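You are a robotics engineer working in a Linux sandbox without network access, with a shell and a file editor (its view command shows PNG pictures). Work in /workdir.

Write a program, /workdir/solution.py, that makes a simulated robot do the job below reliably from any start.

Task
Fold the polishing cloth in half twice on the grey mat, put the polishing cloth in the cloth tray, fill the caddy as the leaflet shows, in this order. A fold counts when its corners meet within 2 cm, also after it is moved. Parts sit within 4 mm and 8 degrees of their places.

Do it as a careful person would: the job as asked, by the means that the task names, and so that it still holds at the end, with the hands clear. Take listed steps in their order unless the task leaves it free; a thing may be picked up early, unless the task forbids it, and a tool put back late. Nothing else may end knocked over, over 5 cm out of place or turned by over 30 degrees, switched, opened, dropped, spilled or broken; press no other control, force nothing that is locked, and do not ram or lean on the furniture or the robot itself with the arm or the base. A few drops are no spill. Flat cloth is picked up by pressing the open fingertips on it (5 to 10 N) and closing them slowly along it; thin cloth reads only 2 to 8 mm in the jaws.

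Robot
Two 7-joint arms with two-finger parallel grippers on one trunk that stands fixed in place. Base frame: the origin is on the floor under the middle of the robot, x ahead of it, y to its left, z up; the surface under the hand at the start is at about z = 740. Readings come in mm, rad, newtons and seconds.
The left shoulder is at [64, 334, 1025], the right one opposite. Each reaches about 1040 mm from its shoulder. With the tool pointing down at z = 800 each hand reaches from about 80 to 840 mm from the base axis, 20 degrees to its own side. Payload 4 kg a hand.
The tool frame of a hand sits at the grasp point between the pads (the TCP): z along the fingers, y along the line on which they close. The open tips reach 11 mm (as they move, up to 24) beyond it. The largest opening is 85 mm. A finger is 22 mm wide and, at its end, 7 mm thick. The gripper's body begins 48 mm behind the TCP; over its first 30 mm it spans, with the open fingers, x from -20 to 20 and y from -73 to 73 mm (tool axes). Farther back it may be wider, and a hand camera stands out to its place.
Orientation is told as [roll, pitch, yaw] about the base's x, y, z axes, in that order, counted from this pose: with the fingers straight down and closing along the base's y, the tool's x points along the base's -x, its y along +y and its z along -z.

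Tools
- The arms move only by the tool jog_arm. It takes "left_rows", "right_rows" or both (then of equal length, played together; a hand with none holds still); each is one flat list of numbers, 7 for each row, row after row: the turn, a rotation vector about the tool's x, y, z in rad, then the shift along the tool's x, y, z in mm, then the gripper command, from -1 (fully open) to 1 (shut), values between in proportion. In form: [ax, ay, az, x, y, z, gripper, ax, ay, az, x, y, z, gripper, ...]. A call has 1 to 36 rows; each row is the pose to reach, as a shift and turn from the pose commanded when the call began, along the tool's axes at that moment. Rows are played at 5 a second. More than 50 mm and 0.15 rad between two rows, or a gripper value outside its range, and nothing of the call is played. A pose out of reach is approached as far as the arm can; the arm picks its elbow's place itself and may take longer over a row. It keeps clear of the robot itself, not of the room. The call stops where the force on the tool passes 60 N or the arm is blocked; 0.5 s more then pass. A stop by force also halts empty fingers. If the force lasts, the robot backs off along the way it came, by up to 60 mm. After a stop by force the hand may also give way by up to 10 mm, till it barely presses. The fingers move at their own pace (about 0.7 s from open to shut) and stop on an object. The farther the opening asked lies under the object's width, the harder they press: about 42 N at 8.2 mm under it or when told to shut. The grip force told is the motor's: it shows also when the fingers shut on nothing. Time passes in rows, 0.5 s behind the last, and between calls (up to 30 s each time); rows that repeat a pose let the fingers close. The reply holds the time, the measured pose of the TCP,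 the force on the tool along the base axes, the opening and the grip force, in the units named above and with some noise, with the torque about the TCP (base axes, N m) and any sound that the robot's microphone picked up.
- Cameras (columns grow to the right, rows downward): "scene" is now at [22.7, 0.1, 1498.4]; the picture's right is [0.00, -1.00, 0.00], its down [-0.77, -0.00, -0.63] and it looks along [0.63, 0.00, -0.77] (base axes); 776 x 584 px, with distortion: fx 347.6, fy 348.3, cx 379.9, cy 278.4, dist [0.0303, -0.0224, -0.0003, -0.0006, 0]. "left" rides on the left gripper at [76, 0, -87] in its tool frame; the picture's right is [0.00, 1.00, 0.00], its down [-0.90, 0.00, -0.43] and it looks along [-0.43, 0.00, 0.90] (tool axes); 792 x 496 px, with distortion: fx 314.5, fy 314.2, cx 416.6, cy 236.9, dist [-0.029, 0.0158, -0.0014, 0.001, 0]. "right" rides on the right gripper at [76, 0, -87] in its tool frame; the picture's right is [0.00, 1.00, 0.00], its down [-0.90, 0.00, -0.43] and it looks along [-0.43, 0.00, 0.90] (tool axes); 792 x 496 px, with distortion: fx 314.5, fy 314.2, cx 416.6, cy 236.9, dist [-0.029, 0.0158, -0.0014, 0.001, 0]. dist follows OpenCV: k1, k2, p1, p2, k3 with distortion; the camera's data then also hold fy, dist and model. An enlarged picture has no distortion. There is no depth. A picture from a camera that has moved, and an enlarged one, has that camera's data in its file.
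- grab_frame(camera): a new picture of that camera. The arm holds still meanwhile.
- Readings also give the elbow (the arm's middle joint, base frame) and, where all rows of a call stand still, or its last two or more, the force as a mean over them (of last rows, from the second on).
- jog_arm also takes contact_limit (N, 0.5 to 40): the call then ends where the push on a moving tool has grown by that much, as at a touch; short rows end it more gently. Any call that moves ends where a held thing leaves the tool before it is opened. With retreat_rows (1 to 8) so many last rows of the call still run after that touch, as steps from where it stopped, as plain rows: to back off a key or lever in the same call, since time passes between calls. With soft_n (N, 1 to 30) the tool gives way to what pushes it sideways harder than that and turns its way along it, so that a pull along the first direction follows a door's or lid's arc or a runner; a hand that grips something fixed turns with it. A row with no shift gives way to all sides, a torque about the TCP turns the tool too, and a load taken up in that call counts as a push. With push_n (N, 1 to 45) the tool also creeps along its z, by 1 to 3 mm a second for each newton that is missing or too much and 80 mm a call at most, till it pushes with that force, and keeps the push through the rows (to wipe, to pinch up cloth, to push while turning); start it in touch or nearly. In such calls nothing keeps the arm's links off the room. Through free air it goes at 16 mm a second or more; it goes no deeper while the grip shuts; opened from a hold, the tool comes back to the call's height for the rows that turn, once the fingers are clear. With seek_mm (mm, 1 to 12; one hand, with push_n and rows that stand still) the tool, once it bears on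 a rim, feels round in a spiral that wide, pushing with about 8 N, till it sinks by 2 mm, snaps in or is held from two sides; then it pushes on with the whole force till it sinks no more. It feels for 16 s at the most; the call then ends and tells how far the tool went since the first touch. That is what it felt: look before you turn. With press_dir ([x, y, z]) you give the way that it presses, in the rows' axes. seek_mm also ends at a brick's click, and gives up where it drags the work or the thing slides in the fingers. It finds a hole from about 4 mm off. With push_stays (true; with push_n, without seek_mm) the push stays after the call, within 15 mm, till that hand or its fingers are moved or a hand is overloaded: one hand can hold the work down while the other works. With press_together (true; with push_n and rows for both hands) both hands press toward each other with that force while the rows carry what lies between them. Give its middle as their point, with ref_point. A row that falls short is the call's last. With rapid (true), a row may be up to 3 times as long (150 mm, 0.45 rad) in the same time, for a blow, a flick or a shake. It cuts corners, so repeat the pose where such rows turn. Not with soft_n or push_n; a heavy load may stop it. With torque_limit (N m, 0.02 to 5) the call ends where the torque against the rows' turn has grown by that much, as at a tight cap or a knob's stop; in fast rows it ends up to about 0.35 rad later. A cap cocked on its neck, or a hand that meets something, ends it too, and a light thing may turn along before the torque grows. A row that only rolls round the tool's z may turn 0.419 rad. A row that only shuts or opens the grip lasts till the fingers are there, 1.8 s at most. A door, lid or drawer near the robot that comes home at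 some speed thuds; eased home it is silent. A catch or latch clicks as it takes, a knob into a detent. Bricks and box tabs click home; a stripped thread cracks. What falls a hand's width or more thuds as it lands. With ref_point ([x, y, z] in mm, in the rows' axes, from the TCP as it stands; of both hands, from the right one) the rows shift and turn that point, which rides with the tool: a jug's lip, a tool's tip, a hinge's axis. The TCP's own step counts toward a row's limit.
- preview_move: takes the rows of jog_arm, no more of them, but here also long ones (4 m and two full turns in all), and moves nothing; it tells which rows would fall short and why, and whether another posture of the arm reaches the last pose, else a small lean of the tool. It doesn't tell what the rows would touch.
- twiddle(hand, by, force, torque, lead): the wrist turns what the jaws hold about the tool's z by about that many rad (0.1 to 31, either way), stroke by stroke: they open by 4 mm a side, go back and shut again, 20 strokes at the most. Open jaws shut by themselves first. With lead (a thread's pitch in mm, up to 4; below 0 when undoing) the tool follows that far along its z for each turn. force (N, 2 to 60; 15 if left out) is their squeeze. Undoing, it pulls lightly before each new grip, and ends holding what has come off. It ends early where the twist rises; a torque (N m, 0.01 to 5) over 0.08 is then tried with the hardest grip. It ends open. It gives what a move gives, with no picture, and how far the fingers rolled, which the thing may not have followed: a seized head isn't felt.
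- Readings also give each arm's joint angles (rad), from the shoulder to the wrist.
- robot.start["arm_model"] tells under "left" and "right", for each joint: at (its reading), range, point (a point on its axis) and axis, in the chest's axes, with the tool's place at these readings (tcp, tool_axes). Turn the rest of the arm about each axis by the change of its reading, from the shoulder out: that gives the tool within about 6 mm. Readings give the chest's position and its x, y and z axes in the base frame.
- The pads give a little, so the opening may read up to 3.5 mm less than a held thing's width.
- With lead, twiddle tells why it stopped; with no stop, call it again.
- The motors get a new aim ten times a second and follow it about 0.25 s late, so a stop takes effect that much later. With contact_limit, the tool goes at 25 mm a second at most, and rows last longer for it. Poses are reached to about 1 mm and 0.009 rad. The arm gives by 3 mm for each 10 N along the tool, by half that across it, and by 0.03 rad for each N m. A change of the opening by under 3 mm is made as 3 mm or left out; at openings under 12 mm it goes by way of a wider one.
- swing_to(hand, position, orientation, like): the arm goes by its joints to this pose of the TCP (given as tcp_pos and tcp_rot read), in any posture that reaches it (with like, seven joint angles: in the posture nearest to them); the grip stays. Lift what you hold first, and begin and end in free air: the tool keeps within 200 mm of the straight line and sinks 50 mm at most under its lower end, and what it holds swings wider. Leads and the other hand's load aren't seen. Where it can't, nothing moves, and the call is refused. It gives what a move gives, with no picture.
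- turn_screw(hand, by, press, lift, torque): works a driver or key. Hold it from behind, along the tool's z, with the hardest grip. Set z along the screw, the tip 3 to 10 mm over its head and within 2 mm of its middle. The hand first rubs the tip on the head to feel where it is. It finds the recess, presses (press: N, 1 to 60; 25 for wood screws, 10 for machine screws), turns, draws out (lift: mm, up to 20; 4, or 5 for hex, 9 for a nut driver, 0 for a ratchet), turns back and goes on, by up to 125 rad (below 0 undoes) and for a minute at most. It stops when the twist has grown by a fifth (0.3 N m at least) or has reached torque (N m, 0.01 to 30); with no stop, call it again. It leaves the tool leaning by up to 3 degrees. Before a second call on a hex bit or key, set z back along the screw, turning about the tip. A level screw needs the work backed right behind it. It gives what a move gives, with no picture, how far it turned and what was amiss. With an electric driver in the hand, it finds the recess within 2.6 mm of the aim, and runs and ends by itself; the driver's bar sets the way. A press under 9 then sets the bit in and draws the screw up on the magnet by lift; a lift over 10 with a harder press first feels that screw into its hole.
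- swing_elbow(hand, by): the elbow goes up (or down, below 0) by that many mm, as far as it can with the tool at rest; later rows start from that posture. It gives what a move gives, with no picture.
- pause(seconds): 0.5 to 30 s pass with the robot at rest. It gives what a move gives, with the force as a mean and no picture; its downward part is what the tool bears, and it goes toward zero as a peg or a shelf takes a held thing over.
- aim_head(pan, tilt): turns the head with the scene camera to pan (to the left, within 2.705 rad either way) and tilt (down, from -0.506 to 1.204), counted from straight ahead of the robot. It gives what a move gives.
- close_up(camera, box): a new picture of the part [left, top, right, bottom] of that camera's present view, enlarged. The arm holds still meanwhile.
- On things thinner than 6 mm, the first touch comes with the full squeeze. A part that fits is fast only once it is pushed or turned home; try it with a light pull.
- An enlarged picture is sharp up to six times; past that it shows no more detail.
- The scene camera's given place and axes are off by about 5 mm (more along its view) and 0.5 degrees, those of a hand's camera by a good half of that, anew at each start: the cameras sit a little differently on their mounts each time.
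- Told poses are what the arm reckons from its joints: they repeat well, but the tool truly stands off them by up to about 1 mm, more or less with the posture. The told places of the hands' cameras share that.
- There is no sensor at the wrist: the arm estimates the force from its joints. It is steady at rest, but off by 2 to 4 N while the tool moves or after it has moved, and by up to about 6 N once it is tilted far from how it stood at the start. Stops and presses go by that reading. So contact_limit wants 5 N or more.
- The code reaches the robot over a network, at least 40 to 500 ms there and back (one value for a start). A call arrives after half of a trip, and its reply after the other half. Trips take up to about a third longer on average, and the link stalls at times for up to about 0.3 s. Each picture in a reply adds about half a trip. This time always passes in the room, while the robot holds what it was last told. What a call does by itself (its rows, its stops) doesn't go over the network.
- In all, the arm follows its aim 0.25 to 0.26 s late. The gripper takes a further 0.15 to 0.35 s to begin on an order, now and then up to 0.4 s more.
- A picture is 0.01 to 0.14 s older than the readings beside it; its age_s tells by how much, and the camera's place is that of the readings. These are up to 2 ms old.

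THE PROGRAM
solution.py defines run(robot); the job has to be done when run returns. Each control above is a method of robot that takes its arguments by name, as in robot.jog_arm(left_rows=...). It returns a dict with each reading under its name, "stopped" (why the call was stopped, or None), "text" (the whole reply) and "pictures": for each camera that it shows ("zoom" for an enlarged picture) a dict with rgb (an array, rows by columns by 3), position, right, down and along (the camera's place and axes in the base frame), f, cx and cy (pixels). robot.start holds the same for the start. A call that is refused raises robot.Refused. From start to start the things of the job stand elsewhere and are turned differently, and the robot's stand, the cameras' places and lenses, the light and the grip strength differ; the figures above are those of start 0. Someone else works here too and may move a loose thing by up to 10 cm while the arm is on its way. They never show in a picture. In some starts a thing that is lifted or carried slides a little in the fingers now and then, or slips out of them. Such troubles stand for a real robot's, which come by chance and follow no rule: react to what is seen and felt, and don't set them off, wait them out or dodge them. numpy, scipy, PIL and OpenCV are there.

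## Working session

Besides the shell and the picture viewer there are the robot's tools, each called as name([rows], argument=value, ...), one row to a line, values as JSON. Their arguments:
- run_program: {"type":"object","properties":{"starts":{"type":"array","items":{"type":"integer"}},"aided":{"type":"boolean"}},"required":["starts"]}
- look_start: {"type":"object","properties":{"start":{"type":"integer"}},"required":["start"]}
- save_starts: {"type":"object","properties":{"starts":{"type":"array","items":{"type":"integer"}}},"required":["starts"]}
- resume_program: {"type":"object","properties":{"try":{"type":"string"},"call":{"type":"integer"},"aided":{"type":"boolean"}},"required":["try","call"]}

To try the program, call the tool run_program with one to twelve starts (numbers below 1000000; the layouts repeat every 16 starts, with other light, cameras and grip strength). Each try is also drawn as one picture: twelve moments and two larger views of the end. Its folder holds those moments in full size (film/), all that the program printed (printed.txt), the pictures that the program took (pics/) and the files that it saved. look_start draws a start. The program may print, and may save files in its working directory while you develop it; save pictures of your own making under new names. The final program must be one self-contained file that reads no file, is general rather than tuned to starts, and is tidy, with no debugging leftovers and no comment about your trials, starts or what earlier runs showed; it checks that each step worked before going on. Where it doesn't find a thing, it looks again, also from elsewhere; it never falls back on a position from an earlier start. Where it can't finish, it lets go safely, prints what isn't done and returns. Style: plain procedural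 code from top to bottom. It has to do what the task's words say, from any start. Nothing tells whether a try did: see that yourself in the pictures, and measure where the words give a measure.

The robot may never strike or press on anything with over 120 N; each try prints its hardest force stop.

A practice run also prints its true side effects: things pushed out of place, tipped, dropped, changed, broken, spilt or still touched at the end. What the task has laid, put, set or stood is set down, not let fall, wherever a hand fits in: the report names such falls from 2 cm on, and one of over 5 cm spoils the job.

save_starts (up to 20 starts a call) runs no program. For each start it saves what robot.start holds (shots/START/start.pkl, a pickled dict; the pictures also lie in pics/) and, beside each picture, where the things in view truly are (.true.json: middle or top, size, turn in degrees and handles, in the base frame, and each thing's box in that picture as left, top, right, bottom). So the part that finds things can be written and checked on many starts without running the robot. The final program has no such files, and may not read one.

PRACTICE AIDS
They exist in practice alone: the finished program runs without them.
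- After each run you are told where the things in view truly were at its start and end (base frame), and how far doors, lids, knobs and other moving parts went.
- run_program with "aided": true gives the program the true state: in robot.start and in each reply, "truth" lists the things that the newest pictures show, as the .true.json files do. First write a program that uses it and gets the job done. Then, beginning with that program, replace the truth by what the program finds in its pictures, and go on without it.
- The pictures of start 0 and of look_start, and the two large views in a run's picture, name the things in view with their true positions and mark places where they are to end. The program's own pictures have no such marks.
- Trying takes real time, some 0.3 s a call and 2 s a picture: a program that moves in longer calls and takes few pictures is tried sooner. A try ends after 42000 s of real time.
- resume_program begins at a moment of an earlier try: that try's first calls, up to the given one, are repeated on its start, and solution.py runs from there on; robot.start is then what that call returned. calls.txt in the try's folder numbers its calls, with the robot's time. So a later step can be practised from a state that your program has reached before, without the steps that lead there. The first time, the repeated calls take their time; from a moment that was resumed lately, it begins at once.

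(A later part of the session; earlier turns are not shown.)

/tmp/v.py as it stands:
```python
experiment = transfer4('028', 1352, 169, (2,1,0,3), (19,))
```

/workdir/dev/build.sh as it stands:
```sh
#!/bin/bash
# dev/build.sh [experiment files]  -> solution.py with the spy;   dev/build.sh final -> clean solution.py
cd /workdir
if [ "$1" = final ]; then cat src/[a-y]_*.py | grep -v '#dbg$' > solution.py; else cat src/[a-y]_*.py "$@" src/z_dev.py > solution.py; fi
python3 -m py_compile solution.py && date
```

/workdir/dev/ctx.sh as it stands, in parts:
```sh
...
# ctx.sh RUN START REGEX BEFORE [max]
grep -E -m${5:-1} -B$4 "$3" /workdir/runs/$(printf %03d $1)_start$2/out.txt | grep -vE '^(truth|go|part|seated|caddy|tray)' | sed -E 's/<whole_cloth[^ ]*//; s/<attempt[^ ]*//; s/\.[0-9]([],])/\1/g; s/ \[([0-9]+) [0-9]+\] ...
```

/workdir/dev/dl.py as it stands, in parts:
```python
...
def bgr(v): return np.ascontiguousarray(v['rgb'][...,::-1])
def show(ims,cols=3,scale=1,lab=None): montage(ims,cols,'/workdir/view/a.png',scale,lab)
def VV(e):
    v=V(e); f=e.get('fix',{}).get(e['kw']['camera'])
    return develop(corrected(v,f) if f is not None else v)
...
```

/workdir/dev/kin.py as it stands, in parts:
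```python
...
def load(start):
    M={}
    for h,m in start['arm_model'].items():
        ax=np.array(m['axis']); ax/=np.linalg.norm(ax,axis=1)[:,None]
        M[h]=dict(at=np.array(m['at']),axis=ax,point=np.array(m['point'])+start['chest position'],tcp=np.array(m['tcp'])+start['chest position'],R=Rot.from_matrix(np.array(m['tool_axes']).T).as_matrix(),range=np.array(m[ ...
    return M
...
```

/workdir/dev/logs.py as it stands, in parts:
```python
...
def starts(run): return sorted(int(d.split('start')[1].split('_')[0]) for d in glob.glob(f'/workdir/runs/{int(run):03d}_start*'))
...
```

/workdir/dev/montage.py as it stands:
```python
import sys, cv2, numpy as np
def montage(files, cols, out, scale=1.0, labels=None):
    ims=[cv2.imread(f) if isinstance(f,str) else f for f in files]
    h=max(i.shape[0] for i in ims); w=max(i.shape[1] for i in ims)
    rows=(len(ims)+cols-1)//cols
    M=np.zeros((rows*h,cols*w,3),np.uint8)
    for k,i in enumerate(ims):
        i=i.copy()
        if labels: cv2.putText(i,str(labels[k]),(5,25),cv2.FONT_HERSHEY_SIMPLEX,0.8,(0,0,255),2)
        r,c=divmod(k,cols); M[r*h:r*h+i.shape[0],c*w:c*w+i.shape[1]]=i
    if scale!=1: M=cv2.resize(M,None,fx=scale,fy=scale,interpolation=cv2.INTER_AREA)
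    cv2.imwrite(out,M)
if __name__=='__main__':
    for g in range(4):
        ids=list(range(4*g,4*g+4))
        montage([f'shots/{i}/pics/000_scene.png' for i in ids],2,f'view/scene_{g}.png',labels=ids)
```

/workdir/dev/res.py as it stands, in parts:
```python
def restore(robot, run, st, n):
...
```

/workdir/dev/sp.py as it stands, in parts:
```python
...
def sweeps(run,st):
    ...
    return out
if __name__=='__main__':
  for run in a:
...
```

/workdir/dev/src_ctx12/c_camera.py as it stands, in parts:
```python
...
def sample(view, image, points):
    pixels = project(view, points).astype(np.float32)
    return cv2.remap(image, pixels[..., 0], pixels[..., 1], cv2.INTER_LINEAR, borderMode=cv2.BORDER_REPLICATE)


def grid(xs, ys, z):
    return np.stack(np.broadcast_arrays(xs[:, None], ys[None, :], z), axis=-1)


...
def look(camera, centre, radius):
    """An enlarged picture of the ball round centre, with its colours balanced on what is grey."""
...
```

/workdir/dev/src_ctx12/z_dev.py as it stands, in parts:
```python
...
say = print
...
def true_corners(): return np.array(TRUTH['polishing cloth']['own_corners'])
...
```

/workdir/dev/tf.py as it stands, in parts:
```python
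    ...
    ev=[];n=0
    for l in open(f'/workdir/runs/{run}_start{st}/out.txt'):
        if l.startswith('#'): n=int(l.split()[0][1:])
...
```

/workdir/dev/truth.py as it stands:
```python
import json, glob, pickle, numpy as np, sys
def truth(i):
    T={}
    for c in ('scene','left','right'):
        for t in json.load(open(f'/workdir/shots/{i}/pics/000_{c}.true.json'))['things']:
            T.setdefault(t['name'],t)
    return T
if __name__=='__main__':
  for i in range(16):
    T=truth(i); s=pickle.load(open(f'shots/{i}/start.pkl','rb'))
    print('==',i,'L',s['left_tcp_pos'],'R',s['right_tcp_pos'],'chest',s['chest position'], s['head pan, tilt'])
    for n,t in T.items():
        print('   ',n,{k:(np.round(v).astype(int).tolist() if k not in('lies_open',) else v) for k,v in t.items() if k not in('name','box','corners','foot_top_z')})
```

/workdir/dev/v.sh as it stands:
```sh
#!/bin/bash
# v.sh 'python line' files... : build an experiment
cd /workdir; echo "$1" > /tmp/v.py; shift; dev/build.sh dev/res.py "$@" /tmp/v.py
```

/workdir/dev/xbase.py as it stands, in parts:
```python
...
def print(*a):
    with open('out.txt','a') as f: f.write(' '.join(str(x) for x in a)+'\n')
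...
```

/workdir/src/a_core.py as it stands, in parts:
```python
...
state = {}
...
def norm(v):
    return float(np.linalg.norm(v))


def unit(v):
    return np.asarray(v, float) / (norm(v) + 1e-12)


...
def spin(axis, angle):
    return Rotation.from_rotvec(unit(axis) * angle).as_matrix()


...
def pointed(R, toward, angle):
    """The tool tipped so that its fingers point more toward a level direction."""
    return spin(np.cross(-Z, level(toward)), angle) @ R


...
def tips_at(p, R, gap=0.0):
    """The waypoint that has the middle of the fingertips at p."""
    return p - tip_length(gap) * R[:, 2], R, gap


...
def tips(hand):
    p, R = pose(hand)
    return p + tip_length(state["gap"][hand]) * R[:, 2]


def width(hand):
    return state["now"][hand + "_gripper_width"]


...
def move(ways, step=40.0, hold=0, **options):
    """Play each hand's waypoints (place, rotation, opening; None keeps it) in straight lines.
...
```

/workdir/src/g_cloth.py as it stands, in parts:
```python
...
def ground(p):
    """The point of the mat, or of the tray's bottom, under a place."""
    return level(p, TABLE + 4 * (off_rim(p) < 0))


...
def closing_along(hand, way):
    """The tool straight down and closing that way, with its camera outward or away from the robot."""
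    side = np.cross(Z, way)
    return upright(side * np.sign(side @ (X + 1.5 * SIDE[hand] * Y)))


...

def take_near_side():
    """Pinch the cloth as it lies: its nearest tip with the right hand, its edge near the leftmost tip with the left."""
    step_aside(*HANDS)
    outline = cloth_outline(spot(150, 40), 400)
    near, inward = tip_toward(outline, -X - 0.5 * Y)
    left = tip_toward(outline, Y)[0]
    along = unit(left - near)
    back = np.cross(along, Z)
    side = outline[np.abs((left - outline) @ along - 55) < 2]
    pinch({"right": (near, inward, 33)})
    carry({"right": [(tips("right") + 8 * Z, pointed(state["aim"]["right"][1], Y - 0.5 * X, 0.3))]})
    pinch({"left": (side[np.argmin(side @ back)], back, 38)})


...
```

```bash
cd /workdir && sed -n '/^#402 /,/^#445 /p' runs/039_start1373/out.txt | grep -vE '^(truth|go )' | sed -E 's/<attempt[^ ]*//; s/\.[0-9]([],])/\1/g; s/ \[([0-9]+) [0-9]+\]//' | cut -c1-170 | head -40; grep -E '^(survey|plan|down|took|grip)' runs/039_start1373/out.txt | sed -n '8,32p' | cut -c1-200
```

```text
#402 swing swing<travel<bring_over_hole<insert |r [474,-228,1013] F[0,-1,0] w39.9 e[142,-315,1437] j0.77 heard: thud,thud stopped (right hand): the held thing left the to
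FAILED fill_caddy the right arm was stopped on its way
#403 jog_a go<travel<park |r [214,-320,1000] F[1,1,1] w39.9 e[-78,-357,1422] j0.25 
#404 close survey<fill_caddy<succeeds scene
caddy [617,-430,0] 0.63
seated cleaner bottle [3,-0.63] 0.97
seated dust blower [4.99,-2.29] -2213.45
part dust blower [413,-164,797] 0.69 1.06 0.95
seated swab tube [98,-35] 0.00
part swab tube [478,-394,782] 0.85 0.36 0.18
seated lens brush [0.14,0.34] -947.60
part lens brush [392,-374,782] -0.30 1.04 0.87
survey [] [617,-430,768] 0.22 ['cle'] [424,-350,748] [-0.33,-0.94,0] [476,-392,740] [0,0,1] [485,-157,754] [-0.95,-0.23,0]
#405 jog_a go<travel<look_down |r [442,-167,1019] F[0,0,1] w39.9 e[175,-299,1428] j0.79 
#406 close look_down<survey<fill_caddy right
part dust blower [438,-169,797] 0.73 1.10 0.96
plan dust blower 16.94 1.57 -1 0.00 [428,-170,765] [-0.19,-0.05,-0.98] [0.95,0.26,-0]
#407 jog_a go<travel<take |r [428,-170,865] F[0,0,-1] w70.0 e[283,-271,1377] j0.81 
#408 close <genexpr><take<shift_part right
part dust blower [445,-167,797] 0.48 1.12 0.95
#409 jog_a take<shift_part<fill_hole |r [429,-171,860] F[1,2,1] w70.0 e[285,-271,1375] j0.80 
#410 jog_a take<shift_part<fill_hole |r [428,-171,765] F[-1,0,1] w70.0 e[338,-250,1330] j0.73 
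#411 jog_a take<shift_part<fill_hole |r [428,-171,766] F[-1,0,4] w43.2 e[338,-250,1331] j0.73 
took dust blower [485,-158,754] [-0.95,-0.23,0] 43.20 9.50
#412 jog_a take<shift_part<fill_hole |r [428,-172,789] F[-1,0,0] w43.2 e[325,-256,1344] j0.74 
#413 jog_a go<travel<set_down |r [491,-150,787] F[-1,0,0] w43.2 e[346,-250,1323] j0.91 
#414 jog_a set_down<shift_part<fill_hole |r [491,-149,766] F[-1,0,1] w43.2 e[357,-247,1311] j0.90 stopped in row 6 (right hand): the force on the tool changed by as much 
#415 jog_a set_down<shift_part<fill_hole |r [491,-149,766] F[-1,0,1] w43.2 e[357,-247,1311] j0.90 
#416 jog_a let_go<set_down<shift_part |r [491,-149,766] F[1,0,1] w58.1 e[357,-247,1311] j0.90 
#417 jog_a let_go<set_down<shift_part |r [491,-150,866] F[-1,0,0] w58.4 e[307,-259,1358] j0.96 
plan dust blower 17.09 0.80 -1 0.00 [492,-150,765] [0.48,-0.25,-0.84] [0.75,-0.38,0.54]
#418 jog_a go<travel<take |r [492,-149,970] F[0,0,-1] w58.1 e[267,-270,1386] j0.69 
#419 swing swing<travel<take<fill_hole |r [491,-149,970] F[-1,-2,-1] w58.1 e[162,-244,1424] j0.62 
#420 jog_a go<travel<take |r [490,-150,865] F[-2,-1,0] w70.0 e[207,-179,1389] j0.48 
#421 close <genexpr><take<fill_hole right
part dust blower [495,-152,797] 0.65 1.08 0.95
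#422 jog_a take<fill_hole<fill_caddy |r [490,-149,860] F[-2,-2,1] w70.3 e[207,-176,1388] j0.46 
#423 jog_a take<fill_hole<fill_caddy |r [491,-150,765] F[-2,-2,0] w70.3 e[226,-78,1319] j0.42 
#424 jog_a take<fill_hole<fill_caddy |r [490,-150,766] F[-2,0,3] w43.2 e[225,-78,1319] j0.42 
took dust blower [543,-175,754] [-0.88,0.42,0] 43.20 10.50
survey [] [617,-431,768] 0.21 [] [654,-546,740] [0,0,1] [540,-575,754] [-0.93,0.3,0.2] [423,-351,748] [-0.32,-0.95,0] [476,-392,740] [0,0,1]
plan cleaner bottle 22.49 0.30 -1 12 [655,-543,823] [-0.08,-0.29,-0.96] [0.25,0.92,-0.3]
took cleaner bottle [652,-548,740] [0,0,1] 33.30 17.50
grip cleaner bottle [-1.75,3.5] 0.46 1.00 0.79
down cleaner bottle [0,0,0] [1,0,23] 33.30
down cleaner bottle [-0.4,-1.2,0] [-1,-2,23] 33.30
down cleaner bottle [0,1.4,0] [-0,1,23] 33.30
down cleaner bottle [-1,0,0] [-1,0,23] 33.30
down cleaner bottle [1,-1.4,0] [0.57,-1.14,-0.1] 33.30
survey [] [617,-430,768] 0.22 ['cle'] [542,-575,754] [-0.94,0.27,0.2] [423,-350,748] [-0.32,-0.95,0] [476,-392,740] [0,0,1]
plan dust blower 19.60 0.75 1 0 [484,-545,799] [-0,-0.68,-0.73] [-0,-0.73,0.68]
took dust blower [484,-546,740] [0,0,1] 43.60 9.00
survey [] [617,-430,768] 0.22 ['cle'] [424,-350,748] [-0.33,-0.94,0] [476,-392,740] [0,0,1] [485,-157,754] [-0.95,-0.23,0.2]
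plan dust blower 16.94 1.57 -1 0.00 [428,-170,765] [-0.19,-0.05,-0.98] [0.95,0.26,-0.2]
took dust blower [485,-158,754] [-0.95,-0.23,0.2] 43.20 9.50
plan dust blower 17.09 0.80 -1 0.00 [492,-150,765] [0.48,-0.25,-0.84] [0.75,-0.38,0.54]
took dust blower [543,-175,754] [-0.88,0.42,0.2] 43.20 10.50
grip dust blower [-0.14,-3.02] 5.80 0.33 0.01
down dust blower [0,0,0] [1,-0,23] 43.20
down dust blower [-1.2,-0.2,0] [-1,-0,23] 43.20
down dust blower [-0.2,1,0] [0,1,23] 43.20
down dust blower [1.6,1,0] [2,1,23] 43.20
down dust blower [0,-1.4,0] [1,-1,22] 43.20
down dust blower [-1.6,1,0] [-1,2,23] 43.20
down dust blower [2.4,-0.2,0] [3,0,22] 43.20
```

```bash
cd /workdir && grep -nE '^(survey|caddy grip|FAILED return|origin)' runs/039_start1372/out.txt | cut -c1-150; sed -n '/^#464 /,/^#480 /p' runs/039_start1372/out.txt | grep -E '^#' | sed -E 's/<attempt[^ ]*//; s/\.[0-9]([],])/\1/g; s/ \[([0-9]+) [0-9]+\]//' | cut -c1-150; python3 - <<'E'
exec(open('/workdir/dev/dl.py').read())
last=None
for e in load('039',1372):
    for t in e['r'].get('truth') or []:
        if 'caddy' in t['name']:
            k=(tuple(np.round(t.get('middle',t.get('top')))),t.get('turn'))
            if k!=last: print(e['n'],t['name'],[float(x) for x in k[0]],k[1])
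            last=k
E
```

```text
20:survey [] [709,-206,768] -2.51 [] [819,-346,740] [0,0,1] [643,-399,740] [0,0,1] [471,-456,740] [0,0,1] [511,-340,748] [0.24,-0.97,0]
51:survey [] [708,-204,768] -2.51 [] [817,-342,740] [0,0,1] [644,-395,740] [0,0,1] [473,-453,740] [0,0,1] [513,-338,748] [0.24,-0.97,0]
54:origin [455,-22,740] 400.44
213:survey [] [708,-204,768] -2.51 [] [817,-343,740] [0,0,1] [644,-395,740] [0,0,1] [472,-453,740] [0,0,1] [513,-338,748] [0.25,-0.97,0]
216:origin [455,-21,740] 400.44
317:survey [] [708,-204,768] -2.51 [] [817,-342,740] [0,0,1] [644,-395,740] [0,0,1] [473,-453,740] [0,0,1] [513,-338,748] [0.24,-0.97,0]
320:caddy grip [10,-20,0] 21.22
343:survey [] [721,-225,768] -2.51 [] [817,-343,740] [0,0,1] [644,-395,740] [0,0,1] [473,-453,740] [0,0,1] [512,-338,748] [0.25,-0.97,0]
346:origin [455,-22,740] 400.44
554:survey [] [721,-225,768] -2.51 [] [817,-342,740] [0,0,1] [644,-395,740] [0,0,1] [473,-453,740] [0,0,1] [513,-338,748] [0.24,-0.97,0]
557:origin [455,-22,740] 400.44
790:survey [] [721,-225,768] -2.51 [] [817,-342,740] [0,0,1] [644,-395,740] [0,0,1] [473,-453,740] [0,0,1] [513,-339,748] [0.25,-0.97,0]
791:caddy grip [-13,21,-0] 21.22
797:FAILED return_caddy the hand met something on its way to the caddy
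812:survey [] [716,-151,768] -2.48 [] [817,-342,740] [0,0,1] [644,-395,740] [0,0,1] [473,-453,740] [0,0,1] [513,-338,748] [0.24,-0.97,0]
813:caddy grip [-13,21,-0] 21.18
836:survey [] [701,-129,768] -2.48 [] [817,-342,740] [0,0,1] [644,-395,740] [0,0,1] [474,-453,740] [0,0,1] [513,-339,748] [0.25,-0.97,0]
873:survey [] [701,-129,768] -2.48 ['cle'] [644,-395,740] [0,0,1] [473,-453,740] [0,0,1] [513,-339,748] [0.25,-0.97,0]
909:survey [] [701,-130,768] -2.48 ['cle', 'dus'] [473,-453,740] [0,0,1] [513,-338,748] [0.24,-0.97,0]
947:survey [] [701,-129,768] -2.48 ['cle', 'dus', 'swa'] [513,-338,748] [0.24,-0.97,0]
1008:survey [] [701,-129,768] -2.48 ['cle', 'dus', 'len', 'swa']
#464 jog_a shift_caddy<return_caddy<succeeds |r [729,-220,781] F[-2,-2,0] w78.1 e[438,-267,1199] j0.82 stopped in row 3 (right hand): the force on the
#465 jog_a free_hands<succeeds |r [729,-220,871] F[0,-2,-2] w84.8 e[422,-271,1231] j0.63 
#466 jog_a go<travel<park |r [214,-320,999] F[-2,-2,-1] w84.8 e[-74,-368,1422] j0.26 
#467 close survey<return_caddy<succeeds scene
#468 jog_a go<travel<shift_caddy |r [723,-144,877] F[0,0,-1] w78.1 e[423,-234,1215] j0.56 
#469 close shift_caddy<return_caddy<succeeds right
#470 jog_a shift_caddy<return_caddy<succeeds |r [722,-144,766] F[-1,1,1] w78.1 e[438,-230,1180] j0.80 
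#471 jog_a shift_caddy<return_caddy<succeeds |r [723,-144,768] F[-1,-1,3] w58.0 e[438,-230,1180] j0.81 
#472 jog_a shift_caddy<return_caddy<succeeds |r [709,-123,768] F[0,-2,-2] w58.0 e[431,-218,1189] j0.83 
#473 jog_a shift_caddy<return_caddy<succeeds |r [708,-123,768] F[0,-1,-3] w58.0 e[430,-218,1190] j0.84 
#474 jog_a shift_caddy<return_caddy<succeeds |r [708,-123,768] F[-1,-1,-1] w78.4 e[430,-218,1190] j0.84 
#475 jog_a shift_caddy<return_caddy<succeeds |r [707,-123,857] F[-2,0,-1] w78.4 e[415,-223,1224] j0.65 
#476 jog_a go<travel<park |r [214,-320,1000] F[0,2,-2] w78.4 e[-75,-364,1422] j0.26 
#477 close survey<fill_caddy<succeeds scene
#478 jog_a go<travel<take |r [816,-341,912] F[0,1,0] w54.3 e[415,-321,1251] j0.90 
#479 close <genexpr><take<fill_hole right
#480 jog_a take<fill_hole<fill_caddy |r [812,-340,907] F[0,0,-1] w54.3 e[412,-319,1255] j0.93 AttributeError: 'NoneType' object has no attribute 'rint'

The above exception was the direct cause of the following exception:

Traceback (most recent call last):
  File "<stdin>", line 6, in <module>
TypeError: loop of ufunc does not support argument 0 of type NoneType which has no callable rint method
```

```bash
cd /workdir && grep -E '^(survey|plan|down|took|grip|FAILED)' runs/039_start1373/out.txt | sed -n '33,75p' | cut -c1-120 | awk '/^down/{printf "%s%s ", $4,$5; next} {print}' ; python3 - <<'E'
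exec(open('/workdir/dev/dl.py').read())
last=None
for e in load('039',1373):
    if e['n']>420 and 'pic' in e:
      for t in e['r'].get('truth') or []:
        if 'blower' in t['name'] or ('caddy' in t['name'] and e['n']<435):
            k={a:b for a,b in t.items() if a not in('box','name')}
            if k!=last: print(e['n'],e['who'][:25],str(k)[:260])
            last=k
E
grep -l "held thing left" runs/0{18,28,39}_start*/out.txt | while read f; do echo $f $(grep "held thing left" $f | awk '{print $1,$5}' | cut -c1-40); done
```

```text
[0,-1.4,0][1,-1,22] [-1.6,1,0][-1,2,23] [2.4,-0.2,0][3,0,22] [-2.6,-0.4,0][-2,-1,23] [-1.2,-1.8,0][-1,-2,22] [1,2.2,0][2,2,22] [-2.2,0.8,0][-2,1,22] [2.2,-1.4,0][3,-1,21] [0.2,-2,0][0,-2,22] [3.6,1.2,0][5,2,20] [-2.6,-2.2,0][-1,-2,22] [-3.6,0.2,0][-3,0,22] [-0.2,0,0][0,0,21] [-3.8,-1.2,0][-3,-1,22] [0,2.6,0][1,3,21] [3,2.4,0][4,2,20] [1.4,-2.4,0][2,-2,21] [4.2,0,0][5,0,19] [-1.8,2.6,0][-1,3,19] [-0.2,-3,0][0,-3,19] [-3.2,1.8,0][-2,2,18] [2.4,2.8,0][2,4,11] [-4.2,-1,0][-4,-1,11] [-3.8,-2.6,0][-4,-3,12] [4,-1.2,0][5,-0,12] [3.4,1.2,0][4,1,22] [-2,-3.4,0][-1,-3,12] [-4.6,0.6,0][-4,0,21] [-3.2,1.8,0][-3,1,22] [1.6,0.2,0][1,-1,22] [-5.2,-2.2,0][-6,-2,12] survey ['cleaner bottle'] [596,-432,768] 0.21 ['cle'] [423,-350,748] [-0.32,-0.95,0] [476,-392,740] [0,0,1] [678,-457,75
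plan dust blower 21.23 0.75 1 0 [631,-425,799] [0.66,0.18,-0.73] [0.71,0.19,0.68]
plan dust blower -17.38 0.80 1 0.00 [631,-427,765] [0.24,-0.49,-0.84] [-0.37,0.75,-0.54]
FAILED fill_caddy the dust blower can't be reached
survey ['cleaner bottle'] [596,-433,768] 0.20 ['cle'] [424,-350,748] [-0.32,-0.95,0] [476,-392,740] [0,0,1] [620,-439,75
plan dust blower 21.20 0.75 1 0 [630,-425,799] [0.66,0.18,-0.73] [0.71,0.19,0.68]
plan dust blower -18.13 0.80 1 0.00 [631,-426,765] [0.19,-0.51,-0.84] [-0.29,0.79,-0.54]
FAILED fill_caddy the dust blower can't be reached
survey ['cleaner bottle'] [596,-433,768] 0.20 ['cle'] [423,-350,748] [-0.32,-0.95,0] [476,-392,740] [0,0,1] [620,-439,75
plan dust blower 21.20 0.75 1 0 [631,-424,799] [0.66,0.18,-0.73] [0.71,0.19,0.68]
plan dust blower -18.40 0.80 1 0.00 [630,-425,765] [0.17,-0.51,-0.84] [-0.27,0.8,-0.54]
FAILED fill_caddy the dust blower can't be reached
421 <genexpr><take<fill_hole {'centre': [618.0, -432.0, 754.0], 'size': [58.0, 204.0, 28.0], 'yaw': -78.0, 'tilt': 0, 'foot_top_z': [740.0, 768.0]}
421 <genexpr><take<fill_hole {'centre': [488.0, -148.0, 765.0], 'size': [50.0, 50.0, 128.0], 'yaw': 64.0, 'tilt': 85, 'foot_top_z': [731.0, 800.0]}
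421 <genexpr><take<fill_hole {'centre': [862.0, -142.0, 873.0], 'size': [420.0, 193.0, 265.0], 'yaw': -98.0, 'tilt': 0, 'foot_top_z': [740.0, 1005.0]}
429 bring_over_hole<insert<fi {'centre': [618.0, -432.0, 754.0], 'size': [58.0, 204.0, 28.0], 'yaw': -78.0, 'tilt': 0, 'foot_top_z': [740.0, 768.0]}
429 bring_over_hole<insert<fi {'centre': [635.0, -426.0, 850.0], 'size': [50.0, 50.0, 128.0], 'yaw': -84.0, 'tilt': 6, 'foot_top_z': [784.0, 917.0]}
429 bring_over_hole<insert<fi {'centre': [862.0, -142.0, 873.0], 'size': [420.0, 193.0, 265.0], 'yaw': -98.0, 'tilt': 0, 'foot_top_z': [740.0, 1005.0]}
430 bring_over_hole<insert<fi {'centre': [618.0, -432.0, 754.0], 'size': [58.0, 204.0, 28.0], 'yaw': -78.0, 'tilt': 0, 'foot_top_z': [740.0, 768.0]}
430 bring_over_hole<insert<fi {'centre': [635.0, -426.0, 850.0], 'size': [50.0, 50.0, 128.0], 'yaw': -84.0, 'tilt': 6, 'foot_top_z': [784.0, 917.0]}
430 bring_over_hole<insert<fi {'centre': [862.0, -142.0, 873.0], 'size': [420.0, 193.0, 265.0], 'yaw': -98.0, 'tilt': 0, 'foot_top_z': [740.0, 1005.0]}
513 survey<fill_caddy<succeed {'centre': [639.0, -427.0, 823.0], 'size': [50.0, 50.0, 128.0], 'yaw': -85.0, 'tilt': 30, 'foot_top_z': [754.0, 892.0]}
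runs/028_start1357/out.txt #261 carry<take_any_tip<spread
runs/028_start1358/out.txt #46 carry<carry_abreast<hang_taut
runs/039_start1364/out.txt #84 carry<carry_abreast<hang_taut
runs/039_start1365/out.txt #278 carry<carry_abreast<hang_taut
runs/039_start1367/out.txt #72 carry<carry_abreast<hang_taut #99 carry<carry_abreast<hang_taut
runs/039_start1369/out.txt #246 carry<carry_abreast<hang_taut #367 carry<carry_abreast<hang_taut
runs/039_start1372/out.txt #165 carry<carry_abreast<hang_taut
runs/039_start1373/out.txt #402 swing<travel<bring_over_hole<insert
```

```bash
cd /workdir && for a in 1365:127 1365:159 1366:338 1369:200 1369:494 1369:672 1370:153 1370:268; do s=${a%:*}; n=${a#*:}; echo "== $a $(grep -m1 origin runs/039_start$s/out.txt) $(awk -v n="#$n" '/^(edge|tip)/{e=$0} $1==n{print e; exit}' runs/039_start$s/out.txt)"; grep -B1 -E "^#$n " runs/039_start$s/out.txt | sed -E 's/<attempt[^ ]*//; s/\.[0-9]([],])/\1/g; s/ \[([0-9]+) [0-9]+\]//; s/ e\[[^]]*\]//g' | cut -c1-230; grep -m1 '^calib' runs/039_start$s/out.txt | cut -c1-50; done
```

```text
== 1365:127 origin [455,-25,740] 400.07 edge [66,96,0] [168,-183,0] [6,11,9]
#126 jog_a sweep<pinch<spread |l [530,70,786] F[-1,0,1] w43.5 j1.00 |r [628,-198,789] F[-2,0,7] w45.3 j1.10 
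#127 jog_a sweep<pinch<spread |l [531,70,773] F[-2,0,0] w43.5 j0.99 |r [629,-197,789] F[-1,1,3] w44.1 j1.11 stopped in row 4 (right hand): the force on the tool changed by as much as was asked; the commanded pose now lies on the r
calib [[619,298,740],[684,-239,768]] [2.28,-1.64,-
== 1365:159 origin [455,-25,740] 400.07 edge [28,77,0] [83,-218,0] [6,14,7]
#158 jog_a sweep<pinch<spread |l [491,51,785] F[-1,0,0] w44.7 j0.92 |r [544,-237,787] F[-1,1,1] w44.4 j0.83 
#159 jog_a sweep<pinch<spread |l [492,50,763] F[1,0,1] w44.7 j0.91 |r [544,-237,777] F[-1,1,4] w44.4 j0.83 stopped in row 6 (right hand): the force on the tool changed by as much as was asked; the commanded pose now lies on the ro
calib [[619,298,740],[684,-239,768]] [2.28,-1.64,-
== 1366:338 origin [395,-21,740] 299.35 edge [6,159,0] [21,-145,0] [7,11,5]
#337 jog_a sweep<pinch<fold_again |l [516,150,786] F[-1,1,0] w51.2 j0.80 
#338 jog_a sweep<pinch<fold_again |l [517,150,779] F[-2,0,2] w51.2 j0.80 stopped in row 5 (left hand): the force on the tool changed by as much as was asked; the commanded pose now lies on the row's line,as far along as the tool g
calib [[518,300,740],[544,-305,768]] [1.93,1.06,1.
== 1369:200 origin [395,-22,740] 298.09 edge [-32,147,0] [5,-160,0] [2.51,5.25,2.89]
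truth [[70,-152,5],[136,-85,6],[160,-46,13],[110,-102,16]]
#200 jog_a sweep<pinch<take_any_tip |l [463,-131,868] F[1,0,-2] w43.7 j0.82 left hand out of reach,approached as far as the arm can: row 9 (row 9: the arm would meet the other arm; short by 6.0 mm and 0.017 rad)
calib [[517,300,740],[508,-288,768]] [1.77,1.8,-0.
== 1369:494 origin [395,-22,740] 298.09 edge [28,152,0] [2,-150,0] [5,7,6]
#493 jog_a sweep<pinch<fold_again |r [493,162,787] F[-1,1,2] w51.2 j0.87 
#494 jog_a sweep<pinch<fold_again |r [497,173,775] F[6,12,13] w57.1 j0.92 
calib [[517,300,740],[508,-288,768]] [1.77,1.8,-0.
== 1369:672 origin [395,-22,740] 298.09 edge [-4,155,0] [12,-153,0] [1.06,6.63,3.29]
truth [[115,-54,22],[140,-142,1],[101,-94,1],[108,-59,13]]
#672 jog_a sweep<pinch<take_any_tip |l [460,-119,873] F[1,0,-1] w44.0 j0.78 left hand out of reach,approached as far as the arm can: row 12 (row 12: the arm would meet the other arm; short by 11.0 mm and 0.052 rad)
calib [[517,300,740],[508,-288,768]] [1.77,1.8,-0.
== 1370:153 origin [405,-24,740] 350.29 tip right [-24,91,0] [0.88,-0.47,0] 3.05
tip right [-24,91,0] [0.88,-0.47,0] 3.05
#153 jog_a sweep<pinch<spread |r [405,48,861] F[-1,-1,1] w44.3 j0.77 right hand out of reach,approached as far as the arm can: row 8 (row 8: the arm would meet the other arm; short by 19.0 mm and 0.052 rad)
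calib [[567,299,740],[622,-319,768]] [1,0,11] [0.0
== 1370:268 origin [405,-24,740] 350.29 edge [-7,155,0] [-6,-151,0] [10,4,4]
#267 jog_a sweep<pinch<fold_again |l [503,148,785] F[0,1,2] w51.1 j0.76 
#268 jog_a sweep<pinch<fold_again |l [502,149,778] F[-2,0,5] w51.1 j0.75 stopped in row 5 (left hand): the force on the tool changed by as much as was asked; the commanded pose now lies on the row's line,as far along as the tool g
calib [[567,299,740],[622,-319,768]] [1,0,11] [0.0
```

```bash
cd /workdir && grep -E -A1 '^#(59|60|61|62) ' runs/039_start1370/out.txt | cut -c1-150; cat > dev/m1.py <<'E'


def sweep2(hand, edge, inward, bite, tilt, press=2, extra=12, rows=6, tag=''):
    R, gap = pointed(closing_along(hand, inward), inward, tilt), bite + extra
    def at(opening, height=0):
        up = height - press + (opening / 2 + 7) * tilt
        return tips_at(ground(edge) + (bite - opening / 2) * inward + up * Z, R, opening)
    move({hand: [at(gap, 100)] * bool(norm(tips(hand) - edge) > 60) + [at(gap, 26)]}, step=48)
    move({hand: at(gap)}, step=6, hold=1, contact_limit=22); F = state['now'][hand + '_wrist_force'][2]
    k0 = true_corners()
    move({hand: [at(o) for o in np.linspace(gap, 0, rows + 1)[1:]]}, hold=2)
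    look(hand, tips(hand), 50); k = true_corners(); j = np.linalg.norm(k0 - edge, axis=1).argmin()
    say(tag, 'F', F, 'W', width(hand), 'moved', np.round(k[j] - k0[j], 1), 'rel tips', np.round(k[j] - tips(hand), 1))
    if width(hand) < 1:
        move({hand: [(state["aim"][hand][0] + 3 * Z, None, 24), (state["aim"][hand][0] + 20 * Z,)]}, step=10)
        look(hand, tips(hand), 50); say('  after', np.round(true_corners()[j] - k0[j], 1))
    return width(hand) > 1
def stiff(robot, st, n, tip, inward, variants):
    restore(robot, '039', st, n); tip = state['origin'] + tip; inward = unit(inward)
    for rot, bite, tilt, press, extra, rows in variants:
        if sweep2('left', tip, spin(Z, rot) @ inward, bite, tilt, press, extra, rows, (rot, bite, tilt, press, extra, rows)): return
E
dev/v.sh "experiment = lambda r: stiff(r, 1370, 61, vec(33,57,0), vec(.98,-.21,0), [(0,32,.012,2,12,6),(-.45,32,.012,2,12,6),(0,43,.012,2,12,6)])" dev/m1.py
```

```text
#59 [127 922] close cloth_outline<lay_out<spread scene
truth [[33,60,1],[190,-170,71],[44,7,5],[189,230,60]]
--
#60 [128 936] jog_a release<spread<fold_cloth |l [594.9,150.8,828.3] F[-1,0,0] w23.9 e[338,227,1323] j1.09 
#61 [130 952] jog_a release<spread<fold_cloth |l [594.5,152.6,898.7] F[0,0,0] w36.0 e[311,235,1349] j0.98 
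tip left [33,57,0] [0.98,-0.21,0] 10.45
#62 [132 972] jog_a sweep<pinch<spread |l [447.7,31.4,785.7] F[-1,-1,1] w44.0 e[267,133,1334] j0.83 
#63 [134 989] jog_a sweep<pinch<spread |l [448.6,31.2,762.8] F[0,1,7] w44.3 e[276,125,1322] j0.81 
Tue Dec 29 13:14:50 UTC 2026
```

resume_program(try="039_start1370", call=61, aided=true)

```text
start 1370: the program ran to its end; ended at 138 s after 7 calls; force stops 0; side effects: cl cloth is still touched; picture: runs/040_start1370/film.png
truly, at the start (base frame, mm): polishing cloth middle [512.0, 8.0, 758.0], its own corners [[602.0, 45.0, 748.0], [571.0, -37.0, 741.0], [412.0, -29.0, 741.0], [502.0, 107.0, 745.0]], 27% lying open; grey mat top [698.0, -35.0, 740.0], turned -90.0 degrees; tray top [568.0, 300.0, 744.0], turned -90.0 degrees; four-hole caddy middle [621.0, -320.0, 754.0], turned -100.0 degrees; cleaner bottle middle [534.0, -412.0, 796.0], turned 64.0 degrees; dust blower middle [741.0, -466.0, 804.0], turned -146.0 degrees; swab tube middle [559.0, -151.0, 782.0], turned 5.0 degrees; lens brush middle [467.0, -383.0, 748.0], turned 84.0 degrees; cloth tray middle [568.0, 300.0, 751.0], turned -90.0 degrees
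truly, at the end (base frame, mm): polishing cloth middle [576.0, -20.0, 752.0], its own corners [[452.0, 35.0, 747.0], [595.0, -194.0, 811.0], [444.0, -24.0, 746.0], [639.0, 172.0, 741.0]], 45% lying open; grey mat top [698.0, -35.0, 740.0], turned -90.0 degrees; tray top [568.0, 300.0, 744.0], turned -90.0 degrees; four-hole caddy middle [621.0, -320.0, 754.0], turned -100.0 degrees; cleaner bottle middle [534.0, -412.0, 796.0], turned 64.0 degrees; dust blower middle [741.0, -466.0, 804.0], turned -146.0 degrees; swab tube middle [394.0, -295.0, 782.0], turned 5.0 degrees; lens brush middle [467.0, -383.0, 748.0], turned 84.0 degrees; caddy leaflet middle [887.0, -177.0, 873.0], turned -102.0 degrees; cloth tray middle [568.0, 300.0, 751.0], turned -90.0 degrees
(0, 32, 0.012, 2, 12, 6) F 8.2 W 0.0 moved [28. -8.  0.] rel tips [-0.3  1.  -1.3]
  after [12.  0.  6.]
```

```bash
cd /workdir && python3 - <<'E'
s=open('dev/m1.py').read()
s=s.replace("    if width(hand) < 1:\n","    if width(hand) > 1: return True\n    else:\n").replace("    return width(hand) > 1\n","")
open('dev/m1.py','w').write(s)
E
dev/v.sh "experiment = lambda r: stiff(r, 1370, 61, vec(33,57,0), vec(.98,-.21,0), [(0,41,.008,2.5,12,6),(0,50,.008,2.5,12,6)])" dev/m1.py
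```

```text
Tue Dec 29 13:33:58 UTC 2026
```

resume_program(try="039_start1370", call=61, aided=true)

```text
start 1370: the program ran to its end; ended at 136 s after 5 calls; force stops 0; side effects: cl cloth is still touched; picture: runs/041_start1370/film.png
truly, at the start (base frame, mm): polishing cloth middle [512.0, 8.0, 758.0], its own corners [[602.0, 45.0, 748.0], [571.0, -37.0, 741.0], [412.0, -29.0, 741.0], [502.0, 107.0, 745.0]], 27% lying open; grey mat top [698.0, -35.0, 740.0], turned -90.0 degrees; tray top [568.0, 300.0, 744.0], turned -90.0 degrees; four-hole caddy middle [621.0, -320.0, 754.0], turned -100.0 degrees; cleaner bottle middle [534.0, -412.0, 796.0], turned 64.0 degrees; dust blower middle [741.0, -466.0, 804.0], turned -146.0 degrees; swab tube middle [559.0, -151.0, 782.0], turned 5.0 degrees; lens brush middle [467.0, -383.0, 748.0], turned 84.0 degrees; cloth tray middle [568.0, 300.0, 751.0], turned -90.0 degrees
truly, at the end (base frame, mm): polishing cloth middle [576.0, -20.0, 752.0], its own corners [[477.0, 24.0, 741.0], [595.0, -194.0, 811.0], [447.0, -26.0, 758.0], [639.0, 172.0, 741.0]], 45% lying open; grey mat top [698.0, -35.0, 740.0], turned -90.0 degrees; tray top [568.0, 300.0, 744.0], turned -90.0 degrees; four-hole caddy middle [621.0, -320.0, 754.0], turned -100.0 degrees; cleaner bottle middle [534.0, -412.0, 796.0], turned 64.0 degrees; dust blower middle [741.0, -466.0, 804.0], turned -146.0 degrees; swab tube middle [394.0, -295.0, 782.0], turned 5.0 degrees; lens brush middle [467.0, -383.0, 748.0], turned 84.0 degrees; caddy leaflet middle [887.0, -177.0, 873.0], turned -102.0 degrees; cloth tray middle [568.0, 300.0, 751.0], turned -90.0 degrees
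(0, 41, 0.008, 2.5, 12, 6) F 6.7 W 2.5 moved [ 37. -11.   0.] rel tips [-0.8 -0.2 -1. ]
```

```bash
cd /workdir && cat dev/f1.py; python3 dev/f1.py 028 039 | cut -c1-200
```

```text
# f1.py RUN.. : first-fold landing against the grips
import sys; a=sys.argv[1:]; sys.argv=sys.argv[:1]
exec(open('/workdir/dev/pv.py').read())
f=lambda v:'%3d,%3d,%2d'%tuple(np.round(v))
for run in a:
  for st in starts(run):
    S=[s for s in peeks(run,st) if s['k'] is not None and s['layers']==2]
    if not S: continue
    L=load(run,st); n=S[0]['n']
    E=[e for e in L if e['n']<n and e['who'].startswith('cloth_outline<lay_out')][-1]
    J=[e for e in L if e['n']<E['n'] and 'left_tcp_pos' in e['r']][-1]; k0=np.array([t for t in E['r']['truth'] if t['name']=='polishing cloth'][0]['own_corners'])
    S0=pickle.loads(E['state']); state.update(S0); state['now']=J['r']; t=f'{st} '
    for s in S[:2]:
        h=s['hand']; top,low=s['want']
        t+=f"| {h[0]} c{top} b{S0['pinching'][h]} W{width(h):4.1f} tip {f(k0[top]-tips(h))} land {f(s['k'][top]-s['k'][low])} lowmove {f(s['k'][low]-k0[low])} "
    print(t,'span %.0f'%norm(tips('left')-tips('right')))
1344 | l c0 b32 W 1.9 tip  -1, -5, 1 land -18,-22, 4 lowmove  14, -1, 0 | r c1 b32 W 2.3 tip  -1, -2, 6 land  19,-15, 7 lowmove  -6, -4,-6  span 291
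1345 | l c0 b35 W 1.6 tip   0,  1, 2 land  -8,-22, 7 lowmove  19,  1, 0 | r c1 b32 W 2.5 tip   0,  0, 8 land  17, -8, 9 lowmove -10, -2, 0  span 302
1346 | l c1 b32 W 1.7 tip   0,  0, 1 land  14,-15, 2 lowmove   0,  1, 0 | r c0 b32 W 1.7 tip  -2,-13, 9 land -14, -2, 0 lowmove  -1,  0, 0  span 283
1347 | l c0 b32 W 2.0 tip   0,  2,-2 land -19,-19, 5 lowmove  10, -4, 0 | r c1 b32 W 2.4 tip  -1,  2, 6 land  11, -6, 5 lowmove  -7, -1,-2  span 279
1348 | l c0 b32 W 1.5 tip  -3, -2, 7 land  -3,-19, 8 lowmove   6, -1, 0 | r c1 b32 W 1.9 tip  -4, -2, 8 land  17,-13,10 lowmove -10, -5, 0  span 277
1349 | l c0 b32 W 1.2 tip   0,  1, 0 land -11,-17,-2 lowmove  29,  1, 2 | r c1 b32 W 2.0 tip  -1,  1, 7 land  31,-12,10 lowmove -18, -2, 0  span 299
1352 | l c0 b32 W 1.7 tip   0, -1, 3 land -15,-22,12 lowmove  19,  0, 0 | r c1 b32 W 2.8 tip   0, -3, 6 land  22,-12, 5 lowmove -12, -3,-3  span 303
1354 | l c0 b32 W 1.6 tip  -1,  0,10 land  -5,-23, 8 lowmove   6,  1, 0 | r c1 b32 W 2.4 tip  -1,  2, 9 land  17,-10,10 lowmove  -8, -1,-5  span 274
1355 | l c0 b32 W 1.7 tip  -1, -2,-1 land  -8,-13, 0 lowmove   7,  0, 0 | r c1 b32 W 2.0 tip  -3,  9, 8 land   8, -4,10 lowmove  -6, -2,-7  span 281
1357 | l c3 b32 W 1.5 tip   0, -3,-1 land -12,-42, 0 lowmove  11,  3, 0 | r c2 b35 W 1.5 tip   0,  0,12 land  -9,-12,15 lowmove   0, -2, 0  span 282
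1358 | l c3 b32 W 2.0 tip  -1,  0,-1 land  18,-10, 2 lowmove  -2,  0, 0 | r c0 b32 W 1.5 tip   0, -3, 5 land   5, -8,10 lowmove  -4, -5, 0  span 306
1359 | l c0 b32 W 1.7 tip   0,  3, 1 land -13,-17,10 lowmove  20, -1, 0 | r c1 b32 W 2.3 tip  -2,  2, 6 land  18, -4,10 lowmove -14, -2, 0  span 303
1360 | l c0 b35 W 1.6 tip   0, -3, 3 land  -1, -8, 5 lowmove   8,  1, 0 | r c1 b32 W 2.5 tip  -2,  1, 6 land  13,  2, 5 lowmove  -7, -1,-4  span 309
1362 | l c0 b35 W 1.7 tip  -1,  4, 8 land -16,-12, 7 lowmove   6,  0, 0 | r c1 b32 W 2.4 tip  -1,  1, 6 land   7, -2, 5 lowmove  -5,  0, 0  span 288
1363 | l c1 b32 W 2.2 tip  -2,-20, 5 land  10,-19, 2 lowmove  -1,  1, 0 | r c0 b32 W 2.5 tip   0,-10,-1 land  -8,  7, 1 lowmove   0, -1, 0  span 274
1364 | l c3 b32 W 2.4 tip  -2, 12, 3 land  26,  7, 4 lowmove -13,  3, 0 | r c2 b32 W 1.2 tip   0,  3, 2 land -22,  9, 0 lowmove  26,  1, 1  span 302
1365 | l c1 b32 W 2.7 tip  -1, -7, 1 land  33, -3, 2 lowmove -12,  2, 0 | r c2 b32 W 2.1 tip  -1,  6, 0 land -34, 13,-9 lowmove  23,  5, 0  span 289
1366 | l c2 b32 W 1.6 tip  -1, -3, 0 land  -2,  8, 0 lowmove  11,  1,-7 | r c3 b32 W 2.3 tip   0,  1,-2 land  31, 25, 1 lowmove -11,  0, 0  span 279
1367 | l c3 b32 W 2.4 tip  -1, -1, 0 land   6,  6, 0 lowmove   0,  0, 0 | r c2 b32 W 2.0 tip  -1, -2,22 land  -4,  6,12 lowmove  -4,  0,-1  span 282
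1369 | l c0 b32 W 1.7 tip   0, -1, 2 land -20,-19, 0 lowmove  12,  0, 0 | r c1 b32 W 2.5 tip   0,  0, 1 land  27, 13,-3 lowmove -13, -2,-3  span 297
1370 | l c1 b32 W 2.8 tip  -1,  0,12 land  17, -8,-1 lowmove  -4,  1,-2 | r c2 b32 W 1.6 tip   0,  4, 0 land  -7, -1, 0 lowmove   4, -1, 0  span 272
1372 | l c0 b32 W 2.0 tip  -2,  5,11 land -13, -9, 3 lowmove   4,  1, 0 | r c1 b32 W 2.5 tip   0,  0, 5 land   3, -4, 5 lowmove  -3, -1, 0  span 286
1373 | l c0 b32 W 1.7 tip   0,  0,-2 land -31,-15, 1 lowmove   0,  1, 0 | r c1 b32 W 2.3 tip   0, -1, 6 land  -1, -2, 9 lowmove  -1,  0, 0  span 287
1375 | l c0 b32 W 1.8 tip  -1,-10, 2 land -10,-12, 0 lowmove   4,  0, 0 | r c1 b32 W 2.4 tip  -1, -1, 8 land   1,  6, 3 lowmove  -4, -1,-2  span 291
```

```bash
cd /workdir && awk '/^#/{n=$1} /FAILED/{exit} /^(W|taut|edge|tip|K |P |errors|rub)/{t=$0; if($1=="taut")t=$1" "int($2)" "int($3); sub(/ mem .* rel/," rel",t); print n, substr(t,1,170)}' runs/039_start1366/out.txt
```

```text
#57 W 1 2.10
#61 W 1 5.20
#63 taut 109 112
#66 edge [125,137,0] [27,8,0] [6,9,76]
#69 tip right [27,7,0] [0.99,0.14,0] 9.34
#72 W 1 2.30
#74 taut 191 312
#77 edge [294,203,0] [157,-57,0] [59,14,11]
#80 tip left [182,71,0] [0.93,-0.36,0] 26.19
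#83 W 1 4.40
#85 taut 222 260
#88 edge [112,206,0] [17,-28,0] [16,2,31]
#91 tip right [17,-28,0] [0.95,0.31,0] 1.90
#94 W 1 1.60
#96 taut 247 367
#100 edge [38,49,0] [240,-160,0] [42,19,12]
#102 tip left [38,49,0] [0.96,-0.26,0] 8.97
#105 W 1 2.90
#107 taut 254 292
#110 edge [19,204,0] [-21,-80,0] [3,7,14]
#110 edge [19,204,0] [-21,-80,0] [3,7,14]
#113 edge [22,184,0] [-21,-121,0] [1.63,4.91,3.49]
#116 edge [23,185,0] [-22,-121,0] [1.5,4.57,2.85]
#121 edge [1,186,0] [-3,-122,0] [2.78,4.64,3.49]
#124 W 1 1.60 2.30
#126 taut 269 278
#129 edge [-7,132,0] [-15,-168,0] [14,1,7]
#129 edge [-7,132,0] [-15,-168,0] [14,1,7]
#132 edge [-8,150,0] [-14,-152,0] [13,0,6]
#132 edge [-8,150,0] [-14,-152,0] [13,0,6]
#132 K flat [[-15,-153,1],[-11,148,8],[263,153,52],[262,-122,49]] 67.00 416.60
#144 P l 2 [-2,159,5] [-2,150] err [0.1,1.8,4] [-1.9,1.05] rel [[-26,-302,0],[0,0,0],[-2,8,0],[5,-277,1]] [2, 1] 311
#144 P r 2 [-4,-142,7] [-28,-154] err [-9,-14,5] [-2.15,-1.45] rel [[0,0,0],[26,302,0],[24,310,0],[31,25,1]] [3, 0] 311
#144 errors [2,-11,0] [-22,-10,0]
#144 rub right [16,-122,0] [-22,-12,-0]
#153 P l 2 [-2,152,7] [-2,150] err [0.1,1.8,5] [-1.9,6.05] rel [[-44,-307,0],[0,0,0],[-2,6,1],[-16,-283,1]] [2, 1] 316
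#153 P r 2 [-24,-155,7] [-46,-164] err [-8,-17,5] [-2.15,-0.95] rel [[0,0,0],[44,307,0],[42,313,1],[28,24,1]] [3, 0] 316
#153 errors [2.08,-3.91,0] [-20,-6,0]
#153 rub right [-3,-136,0] [-20,-6,-0]
#162 P l 2 [-15,146,6] [-2,146] err [-0.4,1.8,5] [-2.9,2.8] rel [[-48,-307,0],[0,0,0],[-16,1,0],[-36,-287,2]] [2, 1] 311
#162 P r 2 [-43,-161,7] [-49,-165] err [-8,-17,4] [-1.65,-0.95] rel [[0,0,0],[48,307,0],[32,308,0],[12,20,2]] [3, 0] 311
#162 errors [16,-2,0] [-3.34,-1.92,0]
#162 rub left [94,122,0] [20,-0,0]
#165 rub right [-23,-141,0] [-3.34,-2.24,-0]
#174 P l 2 [1,151,7] [1,146] err [-0.65,2.05,5] [0.35,2.8] rel [[-50,-307,0],[0,0,0],[1,6,1],[-35,-284,2]] [2, 1] 317
#174 P r 2 [-42,-155,7] [-51,-165] err [-8,-14,4] [-1.65,-0.95] rel [[0,0,0],[50,307,0],[51,313,1],[15,23,2]] [3, 0] 317
#174 errors [2,-7,0] [-6,-8,0]
#174 K once [[-49,-164,1],[1,143,1],[2,149,2],[-34,-141,3]] 17.00 317.10
#179 W 2 2.10
#183 W 2 2.30
#184 K gripped [[-49,-163,1],[21,123,3],[25,117,21],[-34,-140,3]] 29.00 294.40
#187 K raised [[-49,-163,1],[24,133,1],[24,97,51],[-34,-140,3]] 58.00 304.90
```

```bash
cd /workdir && for r in 027 028 039; do for d in runs/${r}_start*; do echo -n "${d#runs/} "; awk '/FAILED/{printf " FAIL"; exit} /^K flat/{printf " flat"; exit} /^W 1/{printf " w%s%s",$3+0,($4?"/"$4+0:"")} /^taut/{printf " T%d", $3} /^edge/{e=$4} /^tip/{printf " %s", substr($2,1,1)}' $d/out.txt; echo; done; done
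```

```text
027_start1157  FAIL
027_start1171  w3.2 w3.2 T122 r w2.4 T354 l w1.5 T284 flat
027_start1193  w2.6 w2.9 T116 r w2.6 T375 l w1.6 T283 flat
027_start1204  w1.7 w2.9 T195 r w2.4 T310 l w1.7 T333 r w2.4 T257 l w10.1 FAIL
027_start1224  w2.9 w3.6 T102 r w2.5 T298 l w1.4 T281 flat
027_start1244  FAIL
027_start1255  w2.9 w3.9 T101 r w2.3 T328 l w1.3 FAIL
027_start1275  w2.7 w2.7 T116 r w2.3 T355 l w1.6 T283 flat
027_start1293  w3.2 w6.8 T131 r w2.4 T358 l w1.9 T297 flat
027_start1310  w3.9 w3.5 T117 r w2.3 T270 l w1.2 T304 FAIL
027_start1327  w3 w11.8 T134 r w2.3 T367 l w1.5 T306 flat
027_start1334  w2.4 w2.9 T109 r w2.4 T344 l w0 w1.6 T284 flat
028_start1344  w3 w4.2 T124 r w2.3 T356 l w1.9 T291 flat
028_start1345  w3.1 w2.8 T142 r w2.5 T359 l w0 w1.6 T306 flat
028_start1346  w4.1 w3.7 T133 r w1.7 T278 l w1.7 T287 flat
028_start1347  w3.1 w2.7 T131 r w2.4 T357 l w2 T281 flat
028_start1348  w1.9 w3 T100 r w1.9 T360 l w1.5 T277 flat
028_start1349  w2 w2.4 FAIL
028_start1352  w2.8 w3.6 T141 r w2.5 T359 l w1.7 T307 flat
028_start1354  w2.9 w2.9 T125 r w2.4 T331 l w1.6 T279 flat
028_start1355  w2.7 w3.1 T115 r w2 T337 l w1.7 T283 flat
028_start1357  w2.5 w8 T143 r w2.9 T334 l w8 T318 r w0 w1.5 T282 l w1.5 T286 flat
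028_start1358  w1.5 w3.3 FAIL
028_start1359  w3.1 w4.4 T125 r w2.3 T319 l w1.7 T305 flat
039_start1360  w2.5 w4.3 T140 r w2.5 T357 l w0 w1.6 T311 flat
039_start1362  w2.9 w3.6 T114 r w2.4 T365 l w0 w1.7 T289 flat
039_start1363  w3.6 w2.5 T123 r w2.2 T245 l w2.5 T234 r w3.6 T320 l w2.2 T307 r w2.5 T274 flat
039_start1364  w1.7 w3.1 T203 r w1.9 T375 l w0 w0 w1.7 FAIL
039_start1365  w1.5 w3.3 FAIL
039_start1366  w2.1 w5.2 T112 r w2.3 T312 l w4.4 T260 r w1.6 T367 l w2.9 T292 w1.6/2.3 T278 flat
039_start1367  w3.2 w5.6 FAIL
039_start1369  w3.1 w3.6 T125 r w2.5 T356 l w1.7 T300 flat
039_start1370  w2.5 w8.4 T139 r w2.5 T363 l w0 w0 w0 FAIL
039_start1372  w7.6 w3.6 T174 r w2.5 T360 l w2 T288 flat
039_start1373  w2.3 w4.3 T137 r w2.3 T343 l w2.3 T289 flat
039_start1375  w8.4 w5.2 T147 r w2.4 T365 l w1.8 T294 flat
```

```bash
cd /workdir && cat > /tmp/a.py <<'E'
exec(open('/workdir/dev/sp.py').read().split("if __name__")[0])
ims=[];lab=[]
for run in ('028','039'):
  for st in starts(run):
    L=load(run,st); e=[e for e in L if 'pic' in e and 'take_near_side' in e['who']][0]
    v=VV(e); K=np.array([t for t in e['r']['truth'] if t['name']=='polishing cloth'][0]['own_corners']); c=K.mean(0)
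    cells=grid(c[0]+np.arange(150,-150,-1.),c[1]+np.arange(150,-150,-1.),745); im=sample(v,bgr(v),cells)
    px=lambda p:(int(c[1]+150-p[1]),int(c[0]+150-p[0]))
    for i,k in enumerate(K): cv2.circle(im,px(k),3,(0,0,255),1); cv2.putText(im,str(i),px(k),0,.5,(0,0,255),1)
    S=[s for s in sweeps(run,st) if 'take_near' in s['who']]
    for s in S: cv2.line(im,px(s['pin']),px(s['pin']-s['w0']*s['inw']),(255,0,0),2)
    t=[l.split()[2] for l in open(f'/workdir/runs/{run}_start{st}/out.txt') if l.startswith('taut')][0]
    ims.append(im); lab.append(f"{st} T{float(t):.0f} "+' '.join(str(s['W']) for s in S))
show(ims,6,1,lab)
E
python3 /tmp/a.py
```

```text
(no output)
```

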